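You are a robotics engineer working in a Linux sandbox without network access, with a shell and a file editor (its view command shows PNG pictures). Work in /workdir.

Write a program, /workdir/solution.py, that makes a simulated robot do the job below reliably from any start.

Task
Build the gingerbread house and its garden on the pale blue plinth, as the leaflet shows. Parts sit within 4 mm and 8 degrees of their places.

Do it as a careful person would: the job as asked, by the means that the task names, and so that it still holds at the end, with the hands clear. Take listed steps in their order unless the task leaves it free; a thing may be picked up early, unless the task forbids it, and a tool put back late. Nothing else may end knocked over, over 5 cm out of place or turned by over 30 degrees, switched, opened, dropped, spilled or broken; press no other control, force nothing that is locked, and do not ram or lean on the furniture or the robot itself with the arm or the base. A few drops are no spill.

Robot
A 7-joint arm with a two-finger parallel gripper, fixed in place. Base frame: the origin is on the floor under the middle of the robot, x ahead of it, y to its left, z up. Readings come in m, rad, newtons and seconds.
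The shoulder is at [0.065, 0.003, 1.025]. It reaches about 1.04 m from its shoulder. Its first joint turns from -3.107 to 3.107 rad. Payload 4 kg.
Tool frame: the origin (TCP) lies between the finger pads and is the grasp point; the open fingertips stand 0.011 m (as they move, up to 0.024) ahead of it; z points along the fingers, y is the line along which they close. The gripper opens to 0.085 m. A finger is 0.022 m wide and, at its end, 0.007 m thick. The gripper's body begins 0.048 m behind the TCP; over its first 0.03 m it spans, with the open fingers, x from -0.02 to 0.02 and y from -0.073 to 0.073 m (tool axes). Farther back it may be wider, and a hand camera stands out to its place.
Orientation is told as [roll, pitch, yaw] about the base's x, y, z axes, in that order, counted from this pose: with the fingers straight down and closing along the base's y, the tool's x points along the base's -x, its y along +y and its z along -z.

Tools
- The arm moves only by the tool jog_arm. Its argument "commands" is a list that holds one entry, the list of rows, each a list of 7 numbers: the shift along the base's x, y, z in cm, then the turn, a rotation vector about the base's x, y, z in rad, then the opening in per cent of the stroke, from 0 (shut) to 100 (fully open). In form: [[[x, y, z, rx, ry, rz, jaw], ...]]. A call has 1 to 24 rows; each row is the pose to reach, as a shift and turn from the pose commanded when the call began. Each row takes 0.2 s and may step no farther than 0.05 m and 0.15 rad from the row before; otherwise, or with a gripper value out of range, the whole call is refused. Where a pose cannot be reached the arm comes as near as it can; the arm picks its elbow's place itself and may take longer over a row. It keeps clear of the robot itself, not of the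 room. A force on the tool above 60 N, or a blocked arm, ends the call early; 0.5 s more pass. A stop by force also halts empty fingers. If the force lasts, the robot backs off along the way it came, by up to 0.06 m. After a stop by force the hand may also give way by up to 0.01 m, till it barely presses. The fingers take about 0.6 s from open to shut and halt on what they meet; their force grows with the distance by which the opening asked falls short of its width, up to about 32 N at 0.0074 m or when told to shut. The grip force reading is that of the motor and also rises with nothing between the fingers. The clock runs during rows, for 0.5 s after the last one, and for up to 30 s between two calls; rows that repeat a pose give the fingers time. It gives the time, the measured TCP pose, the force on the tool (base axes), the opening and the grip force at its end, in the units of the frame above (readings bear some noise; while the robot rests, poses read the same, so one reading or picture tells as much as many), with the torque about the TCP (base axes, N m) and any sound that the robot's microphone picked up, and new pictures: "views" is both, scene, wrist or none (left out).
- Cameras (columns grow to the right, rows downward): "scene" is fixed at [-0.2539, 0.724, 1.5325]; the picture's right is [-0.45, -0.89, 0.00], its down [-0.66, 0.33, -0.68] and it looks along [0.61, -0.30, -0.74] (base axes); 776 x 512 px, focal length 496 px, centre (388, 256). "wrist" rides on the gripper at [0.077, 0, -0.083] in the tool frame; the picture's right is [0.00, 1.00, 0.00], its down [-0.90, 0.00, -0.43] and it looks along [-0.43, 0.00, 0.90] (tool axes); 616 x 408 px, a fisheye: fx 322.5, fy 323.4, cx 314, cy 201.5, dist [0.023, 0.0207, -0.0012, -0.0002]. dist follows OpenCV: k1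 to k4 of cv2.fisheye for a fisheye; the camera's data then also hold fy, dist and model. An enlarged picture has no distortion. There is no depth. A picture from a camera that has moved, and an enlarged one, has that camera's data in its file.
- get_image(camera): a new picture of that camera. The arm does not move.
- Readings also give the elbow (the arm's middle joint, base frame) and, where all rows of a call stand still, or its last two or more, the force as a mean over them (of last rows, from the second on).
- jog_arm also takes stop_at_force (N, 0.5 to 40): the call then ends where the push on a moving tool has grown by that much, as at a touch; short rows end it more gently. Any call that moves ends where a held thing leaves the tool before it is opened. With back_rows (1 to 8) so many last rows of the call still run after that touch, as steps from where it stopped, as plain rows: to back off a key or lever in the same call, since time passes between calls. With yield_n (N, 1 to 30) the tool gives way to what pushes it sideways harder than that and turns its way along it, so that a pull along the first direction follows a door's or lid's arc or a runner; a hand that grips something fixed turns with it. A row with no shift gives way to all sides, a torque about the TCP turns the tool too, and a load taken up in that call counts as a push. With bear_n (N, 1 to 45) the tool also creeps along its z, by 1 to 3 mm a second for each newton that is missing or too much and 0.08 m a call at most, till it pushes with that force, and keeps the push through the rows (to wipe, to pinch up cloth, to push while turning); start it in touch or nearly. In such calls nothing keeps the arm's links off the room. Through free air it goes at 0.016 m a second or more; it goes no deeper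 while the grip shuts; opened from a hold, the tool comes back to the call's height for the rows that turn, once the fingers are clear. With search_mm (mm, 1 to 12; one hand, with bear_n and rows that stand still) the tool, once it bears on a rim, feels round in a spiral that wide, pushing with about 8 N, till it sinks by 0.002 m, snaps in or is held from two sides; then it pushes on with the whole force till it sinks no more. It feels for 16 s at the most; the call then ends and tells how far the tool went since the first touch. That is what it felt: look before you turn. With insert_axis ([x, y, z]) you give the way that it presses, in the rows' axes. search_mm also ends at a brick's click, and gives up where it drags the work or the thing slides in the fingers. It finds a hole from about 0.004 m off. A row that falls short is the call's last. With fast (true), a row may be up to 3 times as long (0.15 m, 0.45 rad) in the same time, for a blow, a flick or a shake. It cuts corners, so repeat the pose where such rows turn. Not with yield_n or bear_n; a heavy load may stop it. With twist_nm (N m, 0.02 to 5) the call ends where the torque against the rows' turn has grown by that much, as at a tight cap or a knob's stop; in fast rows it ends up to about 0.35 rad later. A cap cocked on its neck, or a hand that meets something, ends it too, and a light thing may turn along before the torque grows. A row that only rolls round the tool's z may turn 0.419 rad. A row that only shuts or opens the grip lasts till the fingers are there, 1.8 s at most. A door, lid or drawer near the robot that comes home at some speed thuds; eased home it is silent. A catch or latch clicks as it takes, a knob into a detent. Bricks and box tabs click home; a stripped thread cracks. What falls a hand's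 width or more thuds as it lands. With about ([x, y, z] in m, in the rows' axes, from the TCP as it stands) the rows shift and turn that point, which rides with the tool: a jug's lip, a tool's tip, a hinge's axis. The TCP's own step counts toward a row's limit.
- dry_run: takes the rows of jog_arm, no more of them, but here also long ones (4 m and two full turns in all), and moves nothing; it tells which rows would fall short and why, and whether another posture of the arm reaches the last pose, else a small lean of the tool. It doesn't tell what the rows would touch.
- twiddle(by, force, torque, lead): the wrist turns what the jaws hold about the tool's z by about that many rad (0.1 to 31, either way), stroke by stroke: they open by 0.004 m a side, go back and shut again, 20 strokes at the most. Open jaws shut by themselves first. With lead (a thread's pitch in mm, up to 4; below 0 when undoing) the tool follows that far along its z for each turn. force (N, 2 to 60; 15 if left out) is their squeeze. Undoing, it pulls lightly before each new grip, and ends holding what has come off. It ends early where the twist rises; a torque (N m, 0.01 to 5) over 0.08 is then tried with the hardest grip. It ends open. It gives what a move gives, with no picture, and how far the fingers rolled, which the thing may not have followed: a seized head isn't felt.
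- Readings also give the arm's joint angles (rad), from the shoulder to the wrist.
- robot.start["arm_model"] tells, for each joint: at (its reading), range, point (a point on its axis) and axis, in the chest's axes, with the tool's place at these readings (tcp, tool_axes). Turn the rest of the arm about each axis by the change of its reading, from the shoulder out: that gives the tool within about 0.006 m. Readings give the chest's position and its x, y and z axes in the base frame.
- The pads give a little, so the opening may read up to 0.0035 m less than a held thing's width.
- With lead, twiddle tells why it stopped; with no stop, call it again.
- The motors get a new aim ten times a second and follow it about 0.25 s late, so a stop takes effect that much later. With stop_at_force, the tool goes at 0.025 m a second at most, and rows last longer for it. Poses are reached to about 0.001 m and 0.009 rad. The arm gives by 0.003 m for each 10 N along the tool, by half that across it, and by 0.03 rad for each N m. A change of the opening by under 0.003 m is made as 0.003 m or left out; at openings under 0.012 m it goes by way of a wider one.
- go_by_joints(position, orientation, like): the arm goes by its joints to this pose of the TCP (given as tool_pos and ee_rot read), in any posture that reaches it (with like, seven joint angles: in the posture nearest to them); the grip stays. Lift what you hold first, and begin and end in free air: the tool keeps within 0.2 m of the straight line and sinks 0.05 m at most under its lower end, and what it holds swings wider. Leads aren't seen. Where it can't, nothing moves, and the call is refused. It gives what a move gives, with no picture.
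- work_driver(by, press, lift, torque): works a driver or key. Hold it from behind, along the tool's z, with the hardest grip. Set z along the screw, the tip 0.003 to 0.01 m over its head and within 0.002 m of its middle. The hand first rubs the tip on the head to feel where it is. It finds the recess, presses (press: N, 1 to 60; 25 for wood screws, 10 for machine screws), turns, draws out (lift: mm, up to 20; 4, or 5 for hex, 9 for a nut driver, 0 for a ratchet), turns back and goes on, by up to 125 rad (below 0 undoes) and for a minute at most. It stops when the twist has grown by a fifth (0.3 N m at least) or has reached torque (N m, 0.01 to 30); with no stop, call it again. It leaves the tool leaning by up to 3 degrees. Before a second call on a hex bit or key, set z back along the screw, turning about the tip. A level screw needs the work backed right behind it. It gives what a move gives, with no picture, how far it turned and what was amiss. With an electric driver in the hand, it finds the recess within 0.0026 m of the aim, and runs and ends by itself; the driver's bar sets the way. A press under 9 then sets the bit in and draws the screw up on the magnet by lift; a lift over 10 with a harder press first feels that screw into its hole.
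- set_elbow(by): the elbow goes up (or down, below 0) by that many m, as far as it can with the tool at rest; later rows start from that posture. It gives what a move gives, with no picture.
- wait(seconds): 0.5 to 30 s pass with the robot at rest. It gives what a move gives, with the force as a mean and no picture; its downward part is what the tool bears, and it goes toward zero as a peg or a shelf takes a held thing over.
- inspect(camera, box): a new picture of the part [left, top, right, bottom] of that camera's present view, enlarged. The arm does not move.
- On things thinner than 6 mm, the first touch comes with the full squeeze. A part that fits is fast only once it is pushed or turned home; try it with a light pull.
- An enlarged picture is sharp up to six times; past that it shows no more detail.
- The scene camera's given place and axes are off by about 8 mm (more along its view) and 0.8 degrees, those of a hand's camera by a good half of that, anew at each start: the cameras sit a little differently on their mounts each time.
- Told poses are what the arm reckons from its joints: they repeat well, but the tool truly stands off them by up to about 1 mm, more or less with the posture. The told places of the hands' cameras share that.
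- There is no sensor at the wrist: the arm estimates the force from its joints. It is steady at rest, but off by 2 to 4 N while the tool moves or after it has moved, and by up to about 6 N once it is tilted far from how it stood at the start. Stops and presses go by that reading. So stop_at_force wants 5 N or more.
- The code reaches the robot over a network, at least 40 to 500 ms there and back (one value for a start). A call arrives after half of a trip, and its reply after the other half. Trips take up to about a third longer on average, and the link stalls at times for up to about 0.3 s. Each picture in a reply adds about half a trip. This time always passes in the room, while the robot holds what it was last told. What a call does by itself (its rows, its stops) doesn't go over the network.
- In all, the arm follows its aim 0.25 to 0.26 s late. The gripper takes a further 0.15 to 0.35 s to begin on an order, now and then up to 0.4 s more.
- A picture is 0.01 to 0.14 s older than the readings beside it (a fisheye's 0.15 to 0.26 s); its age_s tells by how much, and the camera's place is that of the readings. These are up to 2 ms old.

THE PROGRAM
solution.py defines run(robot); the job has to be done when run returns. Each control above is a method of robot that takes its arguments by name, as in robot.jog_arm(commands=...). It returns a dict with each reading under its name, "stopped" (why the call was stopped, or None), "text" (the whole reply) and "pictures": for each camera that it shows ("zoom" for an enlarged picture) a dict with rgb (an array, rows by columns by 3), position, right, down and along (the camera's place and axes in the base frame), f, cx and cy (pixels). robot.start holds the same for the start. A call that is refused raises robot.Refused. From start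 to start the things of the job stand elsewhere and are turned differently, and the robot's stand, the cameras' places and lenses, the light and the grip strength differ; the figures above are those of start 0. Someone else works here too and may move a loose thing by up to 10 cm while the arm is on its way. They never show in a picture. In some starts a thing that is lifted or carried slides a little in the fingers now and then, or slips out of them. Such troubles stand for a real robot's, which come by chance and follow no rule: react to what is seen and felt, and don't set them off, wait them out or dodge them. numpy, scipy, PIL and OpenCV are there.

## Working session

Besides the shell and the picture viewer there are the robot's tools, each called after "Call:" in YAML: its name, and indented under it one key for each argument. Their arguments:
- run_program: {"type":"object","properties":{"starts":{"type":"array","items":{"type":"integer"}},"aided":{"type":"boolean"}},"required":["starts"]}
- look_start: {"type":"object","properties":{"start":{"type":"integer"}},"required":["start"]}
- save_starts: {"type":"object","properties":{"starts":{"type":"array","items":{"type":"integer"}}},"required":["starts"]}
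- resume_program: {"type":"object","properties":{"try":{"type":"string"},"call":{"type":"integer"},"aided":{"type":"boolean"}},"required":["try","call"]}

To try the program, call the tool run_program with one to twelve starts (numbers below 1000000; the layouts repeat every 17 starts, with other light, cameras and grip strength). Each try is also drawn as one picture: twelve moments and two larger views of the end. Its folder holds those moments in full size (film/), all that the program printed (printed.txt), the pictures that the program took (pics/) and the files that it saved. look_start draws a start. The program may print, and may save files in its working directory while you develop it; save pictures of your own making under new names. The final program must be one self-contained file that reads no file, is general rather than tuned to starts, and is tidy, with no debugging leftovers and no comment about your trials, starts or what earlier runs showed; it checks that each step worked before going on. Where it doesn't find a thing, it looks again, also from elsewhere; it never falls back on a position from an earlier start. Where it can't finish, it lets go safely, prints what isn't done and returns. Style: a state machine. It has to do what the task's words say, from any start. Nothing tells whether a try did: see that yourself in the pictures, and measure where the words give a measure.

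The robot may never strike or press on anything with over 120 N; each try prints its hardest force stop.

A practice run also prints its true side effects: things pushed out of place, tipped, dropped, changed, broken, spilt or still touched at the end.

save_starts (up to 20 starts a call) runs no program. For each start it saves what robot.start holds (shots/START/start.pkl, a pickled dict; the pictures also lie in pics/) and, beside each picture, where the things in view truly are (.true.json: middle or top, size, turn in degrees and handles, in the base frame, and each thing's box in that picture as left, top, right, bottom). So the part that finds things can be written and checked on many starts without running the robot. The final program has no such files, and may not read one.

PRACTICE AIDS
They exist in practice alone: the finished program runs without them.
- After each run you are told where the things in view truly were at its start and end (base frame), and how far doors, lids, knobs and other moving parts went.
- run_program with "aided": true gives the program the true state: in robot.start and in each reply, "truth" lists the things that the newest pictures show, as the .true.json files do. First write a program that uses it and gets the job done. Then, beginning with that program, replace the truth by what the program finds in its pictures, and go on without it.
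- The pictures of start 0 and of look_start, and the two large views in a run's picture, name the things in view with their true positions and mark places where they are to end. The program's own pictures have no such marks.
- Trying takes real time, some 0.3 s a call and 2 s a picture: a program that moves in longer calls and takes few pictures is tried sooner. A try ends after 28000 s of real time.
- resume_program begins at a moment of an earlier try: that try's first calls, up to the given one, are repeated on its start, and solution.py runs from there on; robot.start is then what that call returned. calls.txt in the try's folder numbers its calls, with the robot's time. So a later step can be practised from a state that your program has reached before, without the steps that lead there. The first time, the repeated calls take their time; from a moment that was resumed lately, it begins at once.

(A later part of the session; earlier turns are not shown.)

```bash
cd /workdir && cat src/c_vision.py
```

```text
# ---------------------------------------------------------------------------------------------------- vision

# Each colour's mean and deviation in redness, blueness and brightness, relative to the plinth's blue.
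PALETTE = {
    "blue": ((0.0, 0.01, -0.1), (0.03, 0.06, 0.25)), "socket": ((-0.11, 0.2, -1.0), (0.06, 0.1, 0.3)),
    "wood": ((0.165, -0.44, -0.35), (0.025, 0.045, 0.3)),
    "ginger": ((0.35, -0.49, -1.08), (0.045, 0.11, 0.4)), "chocolate": ((0.29, -0.21, -1.4), (0.045, 0.07, 0.27)),
    "wafer": ((0.155, -0.63, -0.6), (0.03, 0.1, 0.4)), "icing": ((0.15, -0.22, -0.05), (0.04, 0.08, 0.3)),
    "fir": ((-0.63, -0.7, -0.9), (0.16, 0.2, 0.42)), "lime": ((-0.43, -0.96, -0.45), (0.09, 0.17, 0.33)),
    "crimson": ((0.88, 0.02, -1.6), (0.18, 0.22, 0.4)),
    "red": ((0.94, -0.15, -1.4), (0.12, 0.12, 0.5)), "yellow": ((0.01, -1.05, -0.25), (0.06, 0.18, 0.35)),
    "orange": ((0.33, -0.38, -0.55), (0.04, 0.11, 0.35)), "purple": ((0.33, 0.22, -0.7), (0.07, 0.17, 0.45)),
}
BACKGROUND = {"blue", "wood"}
TO_FEATURES = np.array([[1, 0, 0], [-1.23, -1.15, 1], [0.3, 1, 0]], np.float32)


def likeness(logs, colour, shade=0.0):
    """How sure it is, from 0 to 1, that balanced logarithms of red, green and blue show a colour of the palette.

    The thing may lie in a shadow that takes up to `shade` off its brightness.
    """
    features = logs @ TO_FEATURES

    def density(name):
        mean, deviation = np.array(PALETTE[name], np.float32)
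        off = features - mean
        off[..., 2] += np.clip(-off[..., 2], 0, shade)
        return np.exp(-0.5 * ((off / deviation) ** 2).sum(-1)) / deviation.prod()

    own = density(colour)
    return own / (own + sum(density(name) for name in BACKGROUND - {colour}) + 3)


class View:
    """A picture with its camera's pose (x right, y down, z along the view)."""

    def __init__(self, picture):
        self.rgb = np.asarray(picture["rgb"])
        axes = np.array([picture["right"], picture["down"], picture["along"]], float).T
        self.pose = frame(picture["position"], Rotation.from_matrix(axes).as_matrix())
        self.focal = np.array([picture["f"], picture.get("fy", picture["f"])], float)
        self.centre = np.array([picture["cx"], picture["cy"]], float) - 0.5
        self.fisheye = picture.get("dist") if picture.get("model") == "fisheye" else None
        self.size = np.array(self.rgb.shape[1::-1])
        self.white, self.shade, self.blockers = None, 0.0, []

    @property
    def eye(self):
        return self.pose[:3, 3]

    def logs(self):
        return np.log(cv2.GaussianBlur(self.rgb.astype(np.float32), (0, 0), 0.7) + 8)

    def project(self, points):
        local = (np.asarray(points) - self.eye) @ self.pose[:3, :3]
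        if self.fisheye is None:
            return self.centre + self.focal * local[..., :2] / np.maximum(local[..., 2:], 1e-3)
        radius = np.linalg.norm(local[..., :2], axis=-1, keepdims=True) + 1e-12
        angle = np.arctan2(radius, local[..., 2:])
        bent = angle * (1 + sum(k * angle ** (2 * i + 2) for i, k in enumerate(self.fisheye)))
        return self.centre + self.focal * local[..., :2] * bent / radius

    def inside(self, pixels, margin=2):
        return ((pixels >= margin) & (pixels <= self.size - 1 - margin)).all(-1)

    def sample(self, image, pixels):
        """Values of an image of this view at a two-dimensional array of pixels."""
        return cv2.remap(image, pixels.astype(np.float32), None, cv2.INTER_LINEAR, borderMode=cv2.BORDER_REPLICATE)

    def free_of(self, bodies):
        """An image that is 1 wherever none of the bodies, and no part of the robot, is in the picture."""
        image = np.ones(self.rgb.shape[:2], np.float32)
        for body in [*bodies, *self.blockers]:
            for hull in body.shape.hulls:
                corners = placed(body.pose, hull.points[hull.vertices])
                corners = corners[(corners - self.eye) @ self.pose[:3, 2] > 0.02]
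                if len(corners) > 2:
                    cv2.fillConvexPoly(image, cv2.convexHull(self.project(corners).astype(np.int32)), 0)
        return cv2.erode(image, np.ones((5, 5), np.uint8))

    def sees(self, points, bodies):
        seen = self.inside(self.project(points))
        for body in [*bodies, *self.blockers]:
            if seen.any():
                seen[seen] = ~body.hides(points[seen], self.eye)
        return seen

    def likeness(self, pixels, colour):
        """How sure it is that pixels show a colour; those that are overexposed may well be icing."""
        logs = self.sample(self.logs, pixels)
        glare = 0.6 * (logs.max(-1) > math.log(258)) if colour == "icing" else 0
        return np.maximum(likeness(logs - self.white, colour, self.shade), glare)

    def flattened(self, image, plane, xs, ys):
        """An image of this view redrawn on a grid in the x-y plane of a pose, and which cells lie in the picture."""
        grid = np.stack([*np.meshgrid(xs, ys), np.zeros((len(ys), len(xs)))], -1)
        pixels = self.project(placed(plane, grid))
        return self.sample(image, pixels), self.inside(pixels)


class Trace:
    """How strongly a picture shows an edge at each distance from where a body's edges are expected."""

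    def __init__(self, view, body, others, reach):
        points, tangents, first, second, outward, lengths, colours = body.shape.edges
        rays = unit(placed(inverse(body.pose), view.eye) - points)
        facing = np.c_[(first * rays).sum(1), (second * rays).sum(1)]
        bend = (first * second).sum(1)
        rim, mark = (facing[:, 0] > 0) != (facing[:, 1] > 0), bend > 0.9999
        keep = rim | (facing.min(1) > 0.25) & (mark | (bend < 0.85))
        keep[keep] = view.sees(placed(body.pose, points[keep]), [body, *others])
        across = np.cross(tangents, rays)
        lengths = lengths * np.linalg.norm(across, axis=1)
        across = unit(across) * np.sign((across * outward).sum(1))[:, None]
        inset = body.shape.rounding * np.where(rim[:, None], 1.414 * outward - across, 0.414 * outward)
        self.view, self.points = view, (points - inset * ~mark[:, None])[keep]
        self.weights = (lengths * np.where(rim, 1.0, np.where(mark, 0.7, 0.3)))[keep]
        if not keep.any():
            return
        world = placed(body.pose, self.points)
        self.pixels = view.project(world)
        along, aside = (view.project(placed(body.pose, self.points + 0.1 * MM * way[keep])) - self.pixels
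                        for way in (tangents, across))
        self.normals = unit(along)[:, ::-1] * [-1, 1]
        self.normals *= np.sign((self.normals * aside).sum(1))[:, None]
        self.scale = view.focal[0] / np.linalg.norm(world.mean(0) - view.eye)
        self.span = int(np.clip(reach * self.scale, 4, 90)) + 3
        lines = self.pixels[:, None] + self.normals[:, None] * np.arange(-self.span, self.span + 1)[:, None]
        taps = [lines + along[:, None] * k for k in (-6, 0, 6)]
        slope = gaussian_filter1d(sum(view.sample(view.logs, tap) for tap in taps) / 3, 0.9, axis=1, order=1)
        self.contrast = np.linalg.norm(slope, axis=2) * view.inside(lines)
        self.response = self.contrast ** 2 / (self.contrast ** 2 + 0.04 ** 2)
        bounding = np.where(rim | mark, colours[:len(keep)], "")[keep]
        for colour in set(bounding) & set(PALETTE) if view.white is not None else ():
            rows, gap = bounding == colour, max(2, round(0.5 * MM * self.scale))
            match = np.pad(view.likeness(lines[rows], colour), ((0, 0), (gap, gap)), "edge")
            self.response[rows] *= 0.25 + 0.75 * match[:, :-2 * gap] * (1 - 0.6 * match[:, 2 * gap:])

    def offsets(self, pose):
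        """How many pixels each edge sample lies outward of where it was traced, with the body at this pose."""
        return ((self.view.project(placed(pose, self.points)) - self.pixels) * self.normals).sum(1)

    def peaks(self, offsets):
        """Offset and strength of the edge that lies nearest to each of these offsets."""
        cells, rows = np.arange(1 - self.span, self.span), np.arange(len(offsets))
        before, here, after = self.contrast[:, :-2], self.contrast[:, 1:-1], self.contrast[:, 2:]
        slack = 1.0 + 0.3 * MM * self.scale
        merit = (self.response[:, 1:-1] * ((here >= before) & (here > after))
                 * np.exp(-0.5 * ((cells - offsets[:, None]) / slack) ** 2))
        best = merit.argmax(1)
        before, here, after = before[rows, best], here[rows, best], after[rows, best]
        return cells[best] + 0.5 * (after - before) / np.maximum(2 * here - before - after, 1e-6), merit[rows, best]


Fit = collections.namedtuple("Fit", "pose quality")


def spread(x, y, z, roll, pitch, yaw):
    """Standard deviations of a pose, from millimetres and degrees."""
    return np.r_[np.array([x, y, z]) * MM, np.array([roll, pitch, yaw]) * DEG]


def fit(body, views, prior, others=(), pivot=None):
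    """Fits a body's edges to pictures.

    The body may have moved, along and about the axes of `pivot`, by the standard deviations `prior`.  The result
    holds the pose and the share of the edges that were found.
    """
    pivot = body.pose if pivot is None else pivot
    local, rng = inverse(pivot) @ body.pose, np.random.default_rng(0)
    lever = np.linalg.norm(placed(local, body.shape.corners), axis=1).max()
    change, width = np.zeros(6), 1.0

    def pose_at(amounts):
        return pivot @ motion(amounts * prior) @ local

    for stage in range(3):
        reach = 3 * width * (prior[:3].max() + lever * prior[3:].max())
        traces = [Trace(view, Body(body.shape, pose_at(change)), others, reach) for view in views]
        traces = [trace for trace in traces if len(trace.points) > 3]
        if not traces:
            return Fit(body.pose, 0.0)
        rates = [np.column_stack([trace.offsets(pose_at(change + step)) for step in np.eye(6) * 0.01]) / 0.01
                 for trace in traces]
        if stage < 2:
            change = change + best_shift(traces, rates, change, width, rng)
        width *= 0.3
    for _ in range(5):
        information, pull, found = np.eye(6), -change, 0.0
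        for trace, rate in zip(traces, rates):
            offsets = trace.offsets(pose_at(change))
            peaks, strength = trace.peaks(offsets)
            weights = trace.weights / (10 * MM) * strength ** 2 / (0.4 ** 2 + (0.15 * MM * trace.scale) ** 2)
            information += rate.T @ (rate * weights[:, None])
            pull = pull + rate.T @ (weights * (peaks - offsets))
            found += trace.weights @ strength
        change = change + np.linalg.solve(information, pull)
    return Fit(pose_at(change), found / sum(trace.weights.sum() for trace in traces))


def best_shift(traces, rates, change, width, rng):
    """The further change of pose that lays the edges best on the traces, by sampling ever more narrowly."""
    total = sum(trace.weights.sum() for trace in traces)

    def ranked(trials, blur):
        scores = -0.5 * ((change + trials) ** 2).sum(1) / 100
        for trace, rate in zip(traces, rates):
            offsets = trials @ rate.T
            response = gaussian_filter1d(trace.response, max(0.7, blur * np.median(offsets.std(0))), axis=1)
            response[:, [0, -1]] = 0
            cells = np.clip(np.rint(offsets).astype(int) + trace.span, 0, 2 * trace.span)
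            scores += response[np.arange(len(rate)), cells] @ trace.weights / total
        return trials[np.argsort(-scores)]

    best, covariance = np.zeros(6), np.eye(6) * (1.4 * width) ** 2
    for count in (1500, 600, 400, 300, 300, 200, 200):
        elite = ranked(np.vstack([best, rng.multivariate_normal(best, covariance, count)]), 0.12)[:25]
        best, covariance = elite[0], 0.8 * np.cov(elite.T) + 0.12 * covariance
    lines = np.vstack([np.eye(6), np.linalg.svd(np.vstack(rates), full_matrices=False)[2]])
    for _ in range(2):
        best = ranked(best + np.vstack([lines * step for step in np.linspace(-4, 4, 65) * width]), 0)[0]
    return best


def agreement(body, views, others, shifts=np.zeros((1, 3))):
    """How well, from 0 to 1, a body's visible skin has the right colours in the pictures, for each of some shifts."""
    points, normals, colours = (column[::len(column) // 150 + 1] for column in body.shape.skin)
    points, normals = placed(body.pose, points), normals @ body.pose[:3, :3].T
    right, total = collections.defaultdict(float), collections.defaultdict(float)
    for view in views:
        facing = (unit(view.eye - points) * normals).sum(1)
        seen = facing > 0.3
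        seen[seen] = view.sees(points[seen], [body, *others])
        for colour in set(colours[seen]) & set(PALETTE):
            rows = seen & (colours == colour)
            right[colour] += view.likeness(view.project(points[rows] + shifts[:, None]), colour) @ facing[rows]
            total[colour] += facing[rows].sum()
    if not total:
        return np.zeros(len(shifts))
    return np.exp(sum(total[c] * np.log(right[c] / total[c] + 0.01) for c in total) / sum(total.values()))


Finding = collections.namedtuple("Finding", "merit pose")
NOTHING = Finding(0.0, None)


def best_of(findings):
    return max([NOTHING, *findings], key=lambda finding: finding.merit)


def measure(body, views, others, prior, pivot):
    """Fits a body, and rates from 0 to 1 how well both edges and colours bear the fit out."""
    result = fit(body, views, prior, others, pivot)
    return Finding(result.quality * agreement(Body(body.shape, result.pose), views, others)[0], result.pose)


def track(body, views, others, pivot, usual, possible, limit=math.inf, suspects=()):
    """Measures a body that is usually about where it is thought to be, but may have slid or turned much farther.

    `usual` and `possible` are standard deviations along and about the axes of `pivot`, which slides by `limit` times
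    the latter at most; `suspects` are further poses to try.  A pose that would hide much of the body explains less of
    the pictures, and counts for less.
    """
    def allowed(slide):
        return (np.abs(slide @ pivot[:3, :3]) < limit * possible[:3]).all()

    def in_view(pose):
        return sum(Trace(view, Body(body.shape, pose), others, 0).weights.sum() for view in views) + 1 * MM

    best = measure(body, views, others, usual, pivot)
    steps = [np.arange(-4, 5) * 1.5 * reach if reach > 2 * MM else [0] for reach in possible[:3]]
    slides = np.array(list(filter(allowed, np.array(list(itertools.product(*steps))) @ pivot[:3, :3].T)))
    scores = agreement(Body(body.shape, best.pose), views, others, slides)
    slide = slides[np.argmax(scores * (1 - 2 * np.linalg.norm(slides, axis=1)))]
    starts = [shifted(best.pose, slide)] if slide.any() else []
    if best.merit < 0.65:
        turns = [sign * 2.3 * angles for angles in np.diag(possible)[3:] if angles.max() > 5 * DEG for sign in (1, -1)]
        starts += [body.pose, *suspects] + [pivot @ motion(six) @ inverse(pivot) @ body.pose for six in turns]
    poses = [fit(Body(body.shape, start), views, possible, others, pivot).pose for start in starts]
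    rivals = [measure(Body(body.shape, pose), views, others, usual, pivot) for pose in poses]
    expected = in_view(best.pose)
    rival = best_of(Finding(merit * min(1.0, in_view(pose) / expected), pose)
                    for merit, pose in rivals if allowed((pose @ inverse(body.pose) @ pivot - pivot)[:3, 3]))
    return rival if rival.merit > 1.1 * best.merit + 0.06 else best


def find_plinth(view, shoulder, yaws):
    """The best fit of the plinth anywhere in a picture, starting from its pattern of pale blue and dark slots."""
    cell, half = 5 * MM, 42
    pattern = np.zeros((8 * half + 1,) * 2, np.float32)
    for outline, value in [(rectangle(0, 0, 210, 280), 1)] + [(mark[1], 0) for mark in PLINTH.marks]:
        cv2.fillConvexPoly(pattern, np.rint(outline * MM / cell * 4 + 4 * half).astype(np.int32), value)
    pattern = cv2.resize(pattern, (2 * half + 1,) * 2, interpolation=cv2.INTER_AREA)
    rim = cv2.dilate(pattern, np.ones((9, 9), np.uint8))
    colours = view.rgb.astype(np.float32)
    blueness = np.minimum(colours[..., 2] - 0.6 * colours[..., 0], colours[..., 0] - 20)
    steps, best = np.arange(-1.0, 1.0, cell), (-1.0, None)
    planes = [frame(shoulder - UP * depth) for depth in np.arange(0.16, 0.42, 0.03)]
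    maps = [view.flattened(blueness, plane, steps, steps) for plane in planes]
    for yaw in yaws:
        rotate = cv2.getRotationMatrix2D((half, half), -yaw, 1)
        template, mask = (cv2.warpAffine(image, rotate, pattern.shape) for image in (pattern, rim))
        template = mask * (template - (template * mask).sum() / mask.sum())
        for plane, (image, valid) in zip(planes, maps):
            scores = cv2.matchTemplate(image * valid, template, cv2.TM_CCORR) / np.abs(template).sum()
            _, score, _, (column, row) = cv2.minMaxLoc(scores)
            if score > best[0]:
                best = score, plane @ frame([steps[column + half], steps[row + half], 0], turn(UP * yaw * DEG))
    ray = unit(best[1][:3, 3] - view.eye)
    fits = [fit(Body(PLINTH, shifted(best[1], ray * depth)), [view], spread(6, 6, 12, 0.7, 0.7, 2))
            for depth in np.arange(-0.06, 0.2, 0.025)]
    return max(fits, key=lambda result: result.quality)


def camera_depth(view, seat):
    """How far along the tool the wrist camera sits, judged by the open fingertips from about its seat on the tool."""
    view = copy.copy(view)
    view.pose, view.blockers = seat, []
    tips = fit(Body(OPEN_FINGERTIPS, np.eye(4)), [view], spread(0.5, 0.5, 1.5, 0.01, 0.01, 0.01))
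    return seat[2, 3] - tips.pose[2, 3]


def calibrate(tools, views, plinths, mount):
    """The wrist camera's error on its mount and the plinth's pose that agree best with the plinth's fits.

    These leave the camera's place along the tool uncertain, so a second round takes that from the fingertips.
    """
    points = box(105, 140, (0, 0)) * MM
    seen = [placed(inverse(view.pose) @ plinth, points) for view, plinth in zip(views, plinths)]
    level = frame(plinths[0][:3, 3], turn(UP * math.atan2(plinths[0][1, 0], plinths[0][0, 0])))
    prior = np.r_[spread(5, 5, 7, 0.6, 0.6, 0.6), spread(50, 50, 50, 0.1, 0.1, 10)]

    def solve(depth, doubt):
        def misses(amounts):
            error, change = (motion(six) for six in (amounts * prior).reshape(2, 6))
            gaps = [placed(tool @ mount @ error, corners) - placed(level @ change, points)
                    for tool, corners in zip(tools, seen)]
            return np.r_[np.ravel(gaps) / (0.7 * MM), amounts, ((mount @ error)[2, 3] - depth) / doubt]

        result = least_squares(misses, np.zeros(12), loss="soft_l1", f_scale=2.0)
        error, change = (motion(six) for six in (result.x * prior).reshape(2, 6))
        return error, level @ change, 0.7 * MM * np.sqrt(np.mean(result.fun[:-13] ** 2))

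    seat = mount @ solve(0.0, math.inf)[0]
    return solve(np.median([camera_depth(view, seat) for view in views]), 0.1 * MM)
```

```bash
cd /workdir && cat src/e_arm.py src/f_parts.py
```

```text
# ---------------------------------------------------------------------------------------------------- the arm

DOWN = np.diag([-1.0, 1.0, -1.0])
UPPER_ARM, FOREARM, WRIST, LONGEST = 0.4208, 0.3144, 0.3095, 0.729
STROKE = 85.0
ARM_LINKS = [Shape([(lathed([(60, -60), (60, length / MM + 60)], 8), "white")]) for length in (UPPER_ARM, FOREARM)]


class Stopped(Exception):
    """A move ended before its goal."""


class Arm:
    """Moves the tool; keeps the readings, the commanded pose (`aim`) and where the last move began (`origin`)."""

    def __init__(self, robot):
        self.robot = robot
        model = robot.start["arm_model"]
        self.ranges = np.array(model["range"])
        self.shoulder = np.array(robot.start["chest position"]) + [*model["point"][0][:2], model["point"][1][2]]
        self._read(robot.start)
        self.aim = self.origin = self.pose
        self.opening, self.arrivals = STROKE, 0

    def _read(self, reply):
        self.pose = frame(reply["tool_pos"], Rotation.from_euler("xyz", reply["ee_rot"]).as_matrix() @ DOWN)
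        self.joints, self.elbow = np.array(reply["joint angles"]), np.array(reply["elbow"])
        self.force = np.array(reply["contact_force"])
        self.width, self.squeeze = reply["gripper_width"] / MM, reply["grip_force"]
        if reply["stopped"]:
            self.aim, self.arrivals = self.pose, 0
            raise Stopped(reply["stopped"])

    def joints_for(self, pose):
        """Joint angles that reach a pose with the elbow at its highest."""
        reach = pose[:3, 3] - WRIST * pose[:3, 2] - self.shoulder
        bend = math.acos(np.clip((reach @ reach - UPPER_ARM ** 2 - FOREARM ** 2) / (2 * UPPER_ARM * FOREARM), -1, 1))
        heading = math.atan2(reach[1], reach[0])
        lift = (math.atan2(math.hypot(*reach[:2]), reach[2])
                - math.atan2(FOREARM * math.sin(bend), UPPER_ARM + FOREARM * math.cos(bend)))
        rest = (turn(UP * heading) @ turn(Y_AXIS * (lift + bend))).T @ pose[:3, :3]
        roll, flex = -math.atan2(rest[1, 2], rest[0, 2]), math.acos(np.clip(rest[2, 2], -1, 1))
        spin = math.pi - math.atan2(rest[2, 1], -rest[2, 0])
        if abs(roll) > 1.9:
            roll, flex, spin = wrapped(roll + math.pi), -flex, spin + math.pi
        return np.array([heading, lift, 0, bend, roll, flex, wrapped(spin)])

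    def slack(self, pose):
        """How far, in rad, the joints stay from their limits and the elbow from being straight, at a pose.

        The last joint is left out: a small swing of the elbow makes up for what it lacks of a whole turn.
        """
        joints = self.joints_for(pose)
        return min((joints - self.ranges[:, 0])[:6].min(), (self.ranges[:, 1] - joints)[:6].min(), joints[3] - 0.2)

    def within_reach(self, pose):
        """A pose, drawn in toward the shoulder if the arm would have to be straight for it."""
        reach = pose[:3, 3] - WRIST * pose[:3, 2] - self.shoulder
        spare = math.sqrt(LONGEST ** 2 - reach[2] ** 2) - math.hypot(*reach[:2])
        return shifted(pose, unit(reach * [1, 1, 0]) * min(0.0, spare))

    def course(self, start, goal):
        """Poses on the straight line to a goal, turning the way round that the joints allow."""
        first, last = self.joints_for(start), self.joints_for(goal)
        first, last = (np.array([j[0], j[1] + j[3], j[5] * math.sin(j[4]), j[5] * math.cos(j[4]), j[4] + j[6]])
                       for j in (first, last))
        twist = self.joints[4] + self.joints[6]
        first[4] = twist + wrapped(first[4] - twist)
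        count = 1 + int(max(np.linalg.norm(goal[:3, 3] - start[:3, 3]) / 0.02, np.abs(last - first).max() / 0.15))
        poses = []
        for share in np.linspace(0, 1, count + 1)[1:]:
            heading, dip, *flex, twist = first + share * (last - first)
            rotation = turn(UP * heading) @ turn(Y_AXIS * dip) @ turn([*flex, 0]) @ turn(UP * (math.pi - twist))
            poses.append(self.within_reach(frame(start[:3, 3] + share * (goal[:3, 3] - start[:3, 3]), rotation)))
        return poses

    def links(self):
        """The upper arm and the forearm where they now are."""
        ends = [self.shoulder, self.elbow, placed(self.pose, -WRIST * UP)]
        return [Body(link, frame(start, turn(turn_between(UP, end - start))))
                for link, start, end in zip(ARM_LINKS, ends, ends[1:])]

    def _jog(self, poses, **options):
        rows = [[*(pose[:3, 3] - self.aim[:3, 3]) * 100, *turn_of(pose[:3, :3] @ self.aim[:3, :3].T),
                 100 * self.opening / STROKE] for pose in poses]
        reply = self.robot.jog_arm(commands=[np.array(rows).tolist()], **options)
        self._read(reply)
        self.aim = self.pose if "out of reach" in reply["text"] else poses[-1]

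    def follow(self, poses, speed=0.18, **options):
        """Goes through the poses, starting and stopping softly; tells whether the tool got to the last one.

        The robot doesn't tell its commanded pose, so after each plain move `aim` is drawn toward the measured pose.
        """
        poses = [self.aim, *poses]
        rows_to = np.cumsum([0] + [max(np.linalg.norm(b[:3, 3] - a[:3, 3]) / (0.2 * speed),
                                       np.linalg.norm(turn_of(b[:3, :3] @ a[:3, :3].T)) / 0.11, 1e-6)
                                   for a, b in zip(poses, poses[1:])])
        positions = interp1d(rows_to, [pose[:3, 3] for pose in poses], axis=0)
        rotations = Slerp(rows_to, Rotation.from_matrix([pose[:3, :3] for pose in poses]))
        stops = np.linspace(0, rows_to[-1], math.ceil(rows_to[-1] / 20) + 1)
        for begin, end in zip(stops, stops[1:]):
            steps = np.r_[0.35, 0.7, np.ones(max(0, math.ceil(end - begin - 2.1))), 0.7, 0.35]
            marks = np.minimum(begin + np.cumsum(steps) / steps.sum() * (end - begin), rows_to[-1])
            rows = [frame(positions(mark), rotations(mark).as_matrix()) for mark in marks]
            self._jog(rows, **options)
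            miss = motion_of(inverse(rows[-1]) @ self.pose)
            short = np.linalg.norm(miss[:3]) > 3 * MM or np.linalg.norm(miss[3:]) > 0.025
            if not options:
                self.arrivals = 0 if short else self.arrivals + 1
                self.aim = between(self.aim, self.pose, max(0.08, 1 / (self.arrivals + 1)))
            if short:
                return False
        return True

    def move(self, *poses, speed=0.12, **options):
        """Goes through the poses in straight lines."""
        self.origin = self.aim
        if not self.follow(poses, speed, **options) and not self.follow(poses[-1:], speed / 2, **options):
            raise Stopped("the arm fell short of its goal")

    def feel(self, pose, speed, force):
        """Goes toward a pose until it meets a force; tells whether the way was free."""
        self.origin = self.aim
        try:
            return self.follow([pose], speed, stop_at_force=force)
        except Stopped:
            return False

    def back_off(self):
        """Goes a short way back toward where the last move began."""
        way = np.linalg.norm((self.origin - self.aim)[:3, 3])
        self.move(between(self.aim, self.origin, 25 * MM / max(way, 25 * MM)), speed=0.04)

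    def travel(self, poses):
        """Goes a long way through free air with the elbow up; an arm that has wound itself up unwinds high above."""
        self.origin = shifted(self.aim, 0.2 * UP)
        for _ in range(3):
            arrived = self.follow(poses)
            if abs(self.joints[2]) > 0.25 or not arrived:
                self._read(self.robot.set_elbow(by=0.4))
            if arrived and abs(self.joints[2]) < 1.2:
                return
            misses = [np.linalg.norm(motion_of(inverse(pose) @ self.pose) * [5, 5, 5, 1, 1, 1]) for pose in poses]
            poses = poses[np.argmin(misses):]
        self.follow([self.aloft(self.aim)])
        self.swing(self.aloft(poses[-1]))
        self.move(poses[-1])

    def aloft(self, pose):
        """A pose, lifted to the height of the shoulder."""
        return self.within_reach(shifted(pose, max(0.0, self.shoulder[2] - pose[2, 3]) * UP))

    def swing(self, goal):
        """Goes by the joints, into the posture with the elbow at its highest."""
        angles = Rotation.from_matrix(goal[:3, :3] @ DOWN).as_euler("xyz")
        self._read(self.robot.go_by_joints(position=goal[:3, 3].tolist(), orientation=angles.tolist(),
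                                           like=self.joints_for(goal).tolist()))
        self.aim = goal

    def grip(self, opening):
        """Drives the fingers to an opening in mm."""
        self.opening = opening
        try:
            self._jog([self.aim] * 3)
        except Stopped:
            self._jog([self.aim] * 3)

    def rest(self):
        """Lets the arm settle, so that the next picture shows it where the readings say."""
        self._jog([self.aim])


class Cameras:
    """Takes pictures and corrects them for how each camera truly sits and renders colours."""

    def __init__(self, robot, arm):
        self.robot, self.arm = robot, arm
        self.lenses = {name: View(picture) for name, picture in robot.start["pictures"].items()}
        self.mount = inverse(arm.pose) @ self.lenses["wrist"].pose
        self.errors = {name: np.eye(4) for name in self.lenses}
        self.whites = dict.fromkeys(self.lenses)

    def _view(self, camera, picture):
        view, opening = View(picture), round(self.arm.width)
        view.pose, view.white = view.pose @ self.errors[camera], self.whites[camera]
        view.blockers = [Body(hand(opening, camera == "scene"), self.arm.pose)]
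        view.blockers += self.arm.links() if camera == "scene" else []
        return view

    def whole(self, camera):
        return self._view(camera, self.robot.get_image(camera=camera)["pictures"][camera])

    def close_up(self, camera, points, least=90):
        """An enlarged picture that holds the points, or the whole picture if they lie outside it."""
        lens = self.lenses[camera]
        if camera == "wrist":
            lens.pose = self.arm.pose @ self.mount
        pixels = lens.project(placed(lens.pose @ inverse(lens.pose @ self.errors[camera]), points))
        low, high = np.maximum(pixels.min(0), 0), np.minimum(pixels.max(0), lens.size)
        if (high - low).min() <= 0:
            return self.whole(camera)
        half = np.minimum(max((high - low).max() * 0.55, least / 2), lens.size / 2)
        middle = np.clip((low + high) / 2, half, lens.size - half)
        corners = [int(value) for value in (*middle - half, *middle + half)]
        return self._view(camera, self.robot.inspect(camera=camera, box=corners)["pictures"]["zoom"])

    def tool_for(self, target, distance, heading, tilt, above=0.12):
        """The tool's pose from which the wrist camera sees a target `above` rad over the middle of its picture.

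        It looks from a distance, toward a heading and tilted from straight down by an angle.
        """
        level = turn(UP * heading)
        sight = level @ [math.sin(tilt), 0, -math.cos(tilt)]
        rotation = level @ turn(-Y_AXIS * (tilt + above)) @ np.array([[0, 1, 0], [1, 0, 0], [0, 0, -1.0]])
        return frame(target - distance * sight, rotation) @ inverse(self.mount)


# ---------------------------------------------------------------------------------------------------- the parts

# A grip is a width in mm, how many mm short of it the jaws are driven at each try, the force that then holds,
# how freely the part may shift in it, along and about the axes of the pads, and the force that may have harmed it.
Grip = collections.namedtuple("Grip", "width shortfalls firm play harmful", defaults=[1.0, math.inf])
Grasp = collections.namedtuple("Grasp", "pose grip cost")
# Twins are turns that leave a part the same, rests the ways it can lie, stages the heights by which it is let down,
# and wedges the ways it can stick in the mouth of its socket.
Kind = collections.namedtuple("Kind", "shape colour grasps twins rests stages wedges", defaults=[()])

# Plates break, and gumdrops and the wafer roll dent in a hard grip, so the jaws only just close on them.
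# A candy stick is hard to see between the fingers, but bears a grip in which it hardly shifts.
PLATE_GRIP = Grip(PLATE, (0.5, 0.5, 0.5, 0.5, 0.6, 0.6, 0.7, 0.8), 2.2, harmful=12)
GUMDROP_GRIP = Grip(18, (1.2, 1.4, 1.4, 1.5, 1.6), 1.9, (0.35, 1, 1, 1, 0.35, 1))
CANDY_GRIP = Grip(10, (3.0, 3.5, 4.0), 9.0, 0.25)
ROLL_GRIP = Grip(14, (0.95, 1.05, 1.1, 1.1, 1.1, 1.15), 0.8)
KNOB_GRIP = Grip(18, (2.0, 2.5, 3.0), 6.5)
CHIMNEY_FACE_GRIP, CHIMNEY_SIDE_GRIP = (Grip(width, (1.5, 2.0, 2.5), 5.5) for width in (22, 36))
TAB_STAGES = (TAB_DEPTH + 4, TAB_DEPTH - 5, 0)
GUMDROP_DEPTH = 13.0


def grasps(grip, heights, leans=(0,), across=0, offsets=(0,), past=0, cost=0.0):
    """Ways to hold a part with a grip.

    The fingertips reach `past` mm beyond one of the heights, best the first; the tool leans in the plane of its pads.
    """
    return [Grasp(at(yaw=across) @ at(x=offset, z=height, pitch=lean) @ at(yaw=side, roll=180)
                  @ at(z=past - fingertip(grip.width)), grip,
                  cost + min(3.0, (lean / 30) ** 2) + abs(height - heights[0]) / 5 + abs(offset) / 25)
            for height, lean, offset, side in itertools.product(
                heights, sorted({sign * lean for lean in leans for sign in (1, -1)}), offsets, (0, 180))]


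def spins(count):
    return [at(yaw=360 * k / count) for k in range(count)]


def on_rim(shape):
    """The ways a plate can stand with one end of its tab, or with both, on the rim of its slot."""
    x, _, z = shape.corners.T / MM
    if z.min() > -1:
        return []
    shoulder, foot = x[np.abs(z) < 0.1].max(), x[z < 0.1 - TAB_DEPTH].max()
    tilt = math.atan2(TAB_DEPTH, shoulder + foot) / DEG
    return [at(x=end * shoulder, pitch=end * tilt) @ at(x=-end * shoulder) for end in (1, -1)] + [at(z=TAB_DEPTH)]


def plate_kind(shape, colour, heights, twins=1, stages=TAB_STAGES, offsets=(0,)):
    holds = grasps(PLATE_GRIP, heights, (0, 12, 22, 32, 42), offsets=offsets)
    return Kind(shape, colour, holds, spins(twins), [at(roll=90)], stages, on_rim(shape))


def gumdrop_kind(shape, colour):
    holds = (grasps(GUMDROP_GRIP, (12,), (0, 12)) + grasps(GUMDROP_GRIP, (10.5,), (24, 35, 48, 56))
             + grasps(GUMDROP_GRIP, (12,), (72, 90, 108), past=3))
    return Kind(shape, colour, holds, spins(24), [at(), at(pitch=90)], (GUMDROP_DEPTH + 4, GUMDROP_DEPTH - 8.5),
                [spin @ at(z=GUMDROP_DEPTH, pitch=29) @ at(z=-3) for spin in spins(10)])


WALLS = plate_kind(WALL, "ginger", (29, 35), 2, offsets=(0, 8, -8, 16, -16, 26, -26))
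DARK_TREES = plate_kind(DARK_TREE, "fir", (26, 30), 2)
LIGHT_TREES = plate_kind(LIGHT_TREE, "lime", (51.5, 54), 2, (54, 43, 18, 0))
FENCES = plate_kind(FENCE, "wafer", (6, 10), 2)
CANDIES = Kind(CANDY, "icing", grasps(CANDY_GRIP, (24,), (0, 15, 30)) + grasps(CANDY_GRIP, (32,), (64,), past=-0.8),
               spins(24), [at(pitch=90)], TAB_STAGES)
PANELS = Kind(PANEL, "ginger", [grasp for across, cost in ((0, 0), (45, 0.8), (90, 1.2), (135, 0.8))
                                for height, lean in ((7.5, 0), (10, 15), (12.5, 30))
                                for grasp in grasps(KNOB_GRIP, (height,), (lean,), across, cost=cost + lean / 12)],
              spins(2), [at()], (16, 0))
ROLLS = Kind(ROLL, "wafer", [grasp for heights, lean in (((-3, -2.2), 0), ((-2,), 12), ((-0.5,), 24), ((1.5,), 36))
                             for grasp in grasps(ROLL_GRIP, heights, (lean,), offsets=(0, 14, -14, 28, -28, 36, -36))],
             [spin @ at(roll=angle) for spin in spins(2) for angle in (0, 11, -11)], [at()], (10, 0))
CHIMNEYS = Kind(CHIMNEY, "chocolate", grasps(CHIMNEY_FACE_GRIP, (20.5, 24), (0, 15, 45))
                + grasps(CHIMNEY_SIDE_GRIP, (20.5, 16), (0, 15, 45), 90, cost=0.3)
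                + grasps(CHIMNEY_FACE_GRIP, (25,), (70, 90, 110, 135), past=2)
                + grasps(CHIMNEY_SIDE_GRIP, (20,), (70, 90, 110, 135, 180), 90, past=2),
                spins(2), [at(), at(roll=90), at(pitch=90), at(roll=180)], (23, 0))


def lying(shape, rest, place):
    """The pose of a shape that is turned as `rest` and lies on a level surface, with its middle over a place."""
    middle, lowest = placed(rest, shape.middle), placed(rest, shape.corners)[:, 2].min()
    return shifted(rest, place - [middle[0], middle[1], lowest])


class Part:
    """One part of the house: where the kit offers it, where it belongs on the plinth, and where it is.

    A finding of it counts from the merit `seen` on; pale parts take on the plinth's blue and never rate high.
    `mishaps` are the tool's poses at which something went wrong, `misses` the places where it was sought in vain.
    """

    def __init__(self, name, kind, goal, home=None):
        self.name, self.kind, self.shape, self.goal, self.home = name, kind, kind.shape, goal, home
        self.pose, self.held, self.done = None, None, False
        self.seen = 0.09 if self.shape in (FENCE, CANDY) else 0.15
        self.mishaps, self.misses = [], []

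    @property
    def body(self):
        return Body(self.shape, self.pose)


def parts_in_order():
    """The parts in the order of the leaflet's steps."""
    def racked(x, y):
        return at(x, y, 0, -90)

    def roof(side):
        return at(30, 0, RIDGE_Z, roll=-side * ROOF_SLOPE) @ at(y=side * 33.8)

    return [
        Part("door gable", plate_kind(DOOR_GABLE, "ginger", (63,)), at(-16, 0, 0, -90), racked(55, 235)),
        Part("window gable", plate_kind(WINDOW_GABLE, "ginger", (63,)), at(76, 0, 0, -90), racked(100, 235)),
        Part("right wall", WALLS, at(30, -46.5), racked(55, 360)),
        Part("left wall", WALLS, at(30, 46.5), racked(100, 360)),
        Part("left roof panel", PANELS, roof(1)),
        Part("right roof panel", PANELS, roof(-1)),
        Part("ridge roll", ROLLS, at(30, 0, 99)),
        Part("chimney", CHIMNEYS, at(62, 0, 89, 90)),
        Part("right dark tree half", DARK_TREES, at(40, -106, 0, -90), racked(10, 285)),
        Part("left dark tree half", DARK_TREES, at(40, 106, 0, -90), racked(10, 370)),
        Part("left light tree half", LIGHT_TREES, at(40, 106), at(-120, -200, MAT_Z + 1, -90)),
        Part("right light tree half", LIGHT_TREES, at(40, -106), at(-120, -285, MAT_Z + 1, -90)),
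        Part("door", plate_kind(DOOR, "crimson", (16, 20), 2, offsets=(0, 5, -5)), at(-40, -18), racked(10, 200)),
        Part("figure", plate_kind(FIGURE, "ginger", (28, 33)), at(-40, 75, 0, -90), racked(-35, 200)),
        Part("orange gumdrop", gumdrop_kind(ORANGE_GUMDROP, "orange"), at(-42, -70, -GUMDROP_DEPTH)),
        Part("purple gumdrop", gumdrop_kind(PURPLE_GUMDROP, "purple"), at(-42, -108, -GUMDROP_DEPTH)),
        Part("right candy stick", CANDIES, at(-86, -30), racked(-110, 330)),
        Part("left candy stick", CANDIES, at(-86, 30), racked(-110, 380)),
        Part("right fence", FENCES, at(-86, -75, 0, -90), racked(-35, 285)),
        Part("left fence", FENCES, at(-86, 75, 0, -90), racked(-35, 370))]


# The table, the mat, the rack, the candy sticks' stand, the light trees' stands and the roll's cradle.
FIXTURES = [Shape([(corners, "wood") for corners in pieces]) for pieces in (
    [box((-400, 500), 900, (-60, TABLE_Z))], [box((-170, 130), 420, (TABLE_Z, MAT_Z))],
    [box((-55, 120), (165, 410), (MAT_Z, -1))], [box((-130, -90), (310, 400), (MAT_Z, -1))],
    [box(x, y, (MAT_Z, z)) + [-120, place, 0] for place in (-200, -285) for x, y, z in ((12, 3.5, 8), (10, 21, -11))],
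    [box(2.5, 2.5, (MAT_Z, -12)) + [x, y, 0] for x in (-65, -45) for y in (-195, -275)])]


class Bench:
    """What is known of the kit on the table."""

    def __init__(self, kit):
        self.kit, self.parts = kit, parts_in_order()
        self.plinth = Body(PLINTH, kit)
        self.fixtures = [self.plinth] + [Body(shape, kit) for shape in FIXTURES]
        for part in self.parts:
            part.pose = None if part.home is None else kit @ part.home

    def point(self, x, y, z):
        return placed(self.kit, np.array([x, y, z]) * MM)

    def goal(self, part):
        return self.plinth.pose @ part.goal

    def move_plinth(self, pose):
        """Notes that the plinth has slid to a pose, with all that stands on it."""
        for part in self.parts:
            if part.done:
                part.pose = pose @ inverse(self.plinth.pose) @ part.pose
        self.plinth.pose = pose

    def part_bodies(self, but=None):
        return [part.body for part in self.parts if part is not but and part.pose is not None]

    def bodies(self, but=None):
        return self.fixtures + self.part_bodies(but)

    def leaflet(self, behind=()):
        """The space that is left to the leaflet, which leans back behind the mat and behind the given points."""
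        foot = max([130, *(placed(inverse(self.kit), point)[0] / MM + 12 for point in behind)])
        return Body(LEAFLET_SPACE, self.kit @ at(foot, 0, TABLE_Z))

    def ground(self, point):
        """The point on the plinth, the rack, the mat or the table that lies under or over a point."""
        x, y, _ = placed(inverse(self.kit), point)
        tops = [placed(self.kit, [x, y, body.shape.high[2]]) for body in self.fixtures[:5]]
        solid = [top for top, body in zip(tops, self.fixtures) if body.distance(top[None], MM) < 0.5 * MM]
        return max([placed(self.kit, [x, y, TABLE_Z * MM]), *solid], key=lambda top: top[2])

    def sightings(self, part, views, around=None, count=5):
        """The places where the pictures best agree on a patch of the part's colour, over the table or near a point."""
        cell, others = 4 * MM, self.part_bodies(part)
        xs, ys = np.arange(-0.25, 0.28, cell), np.arange(-0.64, 0.64, cell)
        if around is not None:
            xs, ys = (np.arange(-0.16, 0.16, cell) + middle for middle in placed(inverse(self.kit), around)[:2])
        plane, votes, voters = self.kit @ at(z=-7), 0.0, 0.5
        for view in views:
            logs, inside = view.flattened(view.logs, plane, xs, ys)
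            free = inside * view.flattened(view.free_of(others), plane, xs, ys)[0]
            votes, voters = votes + free * likeness(logs - view.white, part.kind.colour), voters + free
        size, grid = np.sort(part.shape.high - part.shape.low), np.stack(np.meshgrid(xs, ys), -1)
        chart = cv2.GaussianBlur(votes / voters, (0, 0), 0.25 * size[1] / cell)
        for _ in range(count):
            strength, place = chart.max(), grid.reshape(-1, 2)[chart.argmax()]
            if strength < 0.06:
                return
            for _ in range(6):
                patch = np.linalg.norm(grid - place, axis=2) < part.shape.radius + 2 * cell
                place = np.average(grid[patch], 0, np.maximum(chart[patch] - 0.4 * strength, 1e-9))
            chart[patch | (chart == strength)] = 0
            yield self.ground(placed(plane, [*place, 0]))

    def measure(self, part, pose, views, mm):
        """Measures a part that may lie so many mm from a pose."""
        body = Body(part.shape, pose)
        finding = measure(body, views, self.bodies(part), spread(mm, mm, 2, 3.5, 3.5, 2 * mm), frame(body.middle))
        return self.settled(part, finding)

    def settled(self, part, finding):
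        """A finding, brought onto the surface that the part lies on, unless the part may stick in its socket.

        One that has the part sunk into the plinth beside that socket counts for less.
        """
        shape, (pose, feet) = part.shape, levelled(part.shape, finding.pose)
        gap = min(body.distance(feet, 5 * MM) for body in self.fixtures[:5])
        if abs(gap) < 4.5 * MM and np.linalg.norm((pose - self.goal(part))[:2, 3]) > 8 * MM:
            pose = shifted(pose, -gap * UP)
        corners = placed(inverse(self.plinth.pose) @ pose, shape.corners)
        sunk = (PLINTH.distance(corners) < -1.5 * MM) & (shape.distance(placed(inverse(part.goal), corners)) > 3 * MM)
        return Finding(finding.merit / (2 if sunk.any() else 1), pose)

    def at_rest(self, part, views, place):
        """The best finding of a part near a place, in any of the ways that it can lie."""
        others, shape = self.bodies(part), part.shape
        views = [view for view in views if view.sees(place[None] + 10 * MM * UP, others)[0]]
        views = sorted(views, key=lambda view: np.linalg.norm(view.eye - place) / view.focal[0])[:5]
        steps = np.linspace(-1, 1, 5) * max(7 * MM, 0.2 * shape.radius)
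        shifts, starts = np.array(list(itertools.product(steps, steps, [0]))), []
        for rest in part.kind.rests if views else ():
            poses = [lying(shape, spin @ rest, place) for spin in spins(24)]
            scores = np.array([agreement(Body(shape, pose), views, (), shifts) for pose in poses])
            starts += [shifted(poses[spin], shifts[scores[spin].argmax()]) for spin in np.argsort(-scores.max(1))[:3]]
        return best_of(self.measure(part, start, views, 3.5) for start in starts)

    def seatings(self, part, views):
        """Findings of a part in its place in the house, wedged over that as far as there is room, and in the kit."""
        goal, others = self.goal(part), self.part_bodies(part)
        seats = [goal] + [goal @ wedge for wedge in part.kind.wedges
                          if gaps([Body(part.shape, goal @ wedge)], others, MM).min() > -2 * MM]
        seats += [] if part.home is None else [self.kit @ part.home]
        return [self.measure(part, seat, views, 2) for seat in seats]

    def locate(self, part, views, around=None):
        """The best finding of a part that lies loose, anywhere or near a point.

        A place at which a close look has not borne the part out counts only as a last resort.
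        """
        def weighed(place):
            finding = self.at_rest(part, views, place)
            doubtful = any(np.linalg.norm((place - miss)[:2]) < 0.6 * part.shape.radius for miss in part.misses)
            return finding._replace(merit=min(finding.merit, 0.2)) if doubtful else finding

        return best_of(map(weighed, self.sightings(part, views, around)))

    def sits_right(self, part, pose):
        """Whether a part at a pose is within what the task allows of its place, with some margin."""
        goal = self.goal(part)
        miss = np.linalg.norm(placed(pose - goal, part.shape.middle))
        axes = [0] if part.shape is ROLL else [2] if len(part.kind.twins) > 2 else [0, 2]
        return miss < 3.4 * MM and all(abs(goal[:3, axis] @ pose[:3, axis]) > math.cos(7 * DEG) for axis in axes)

    def topmost(self, part):
        """The topmost of the placed parts that rest on a part and on each other, or else the part itself."""
        lifted = Body(part.shape, shifted(part.pose, 6 * MM * UP))
        resting = [other for other in self.parts[self.parts.index(part) + 1:]
                   if other.done and gaps([lifted], [other.body], MM)[0] < -2 * MM]
        return self.topmost(resting[-1]) if resting else part
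```

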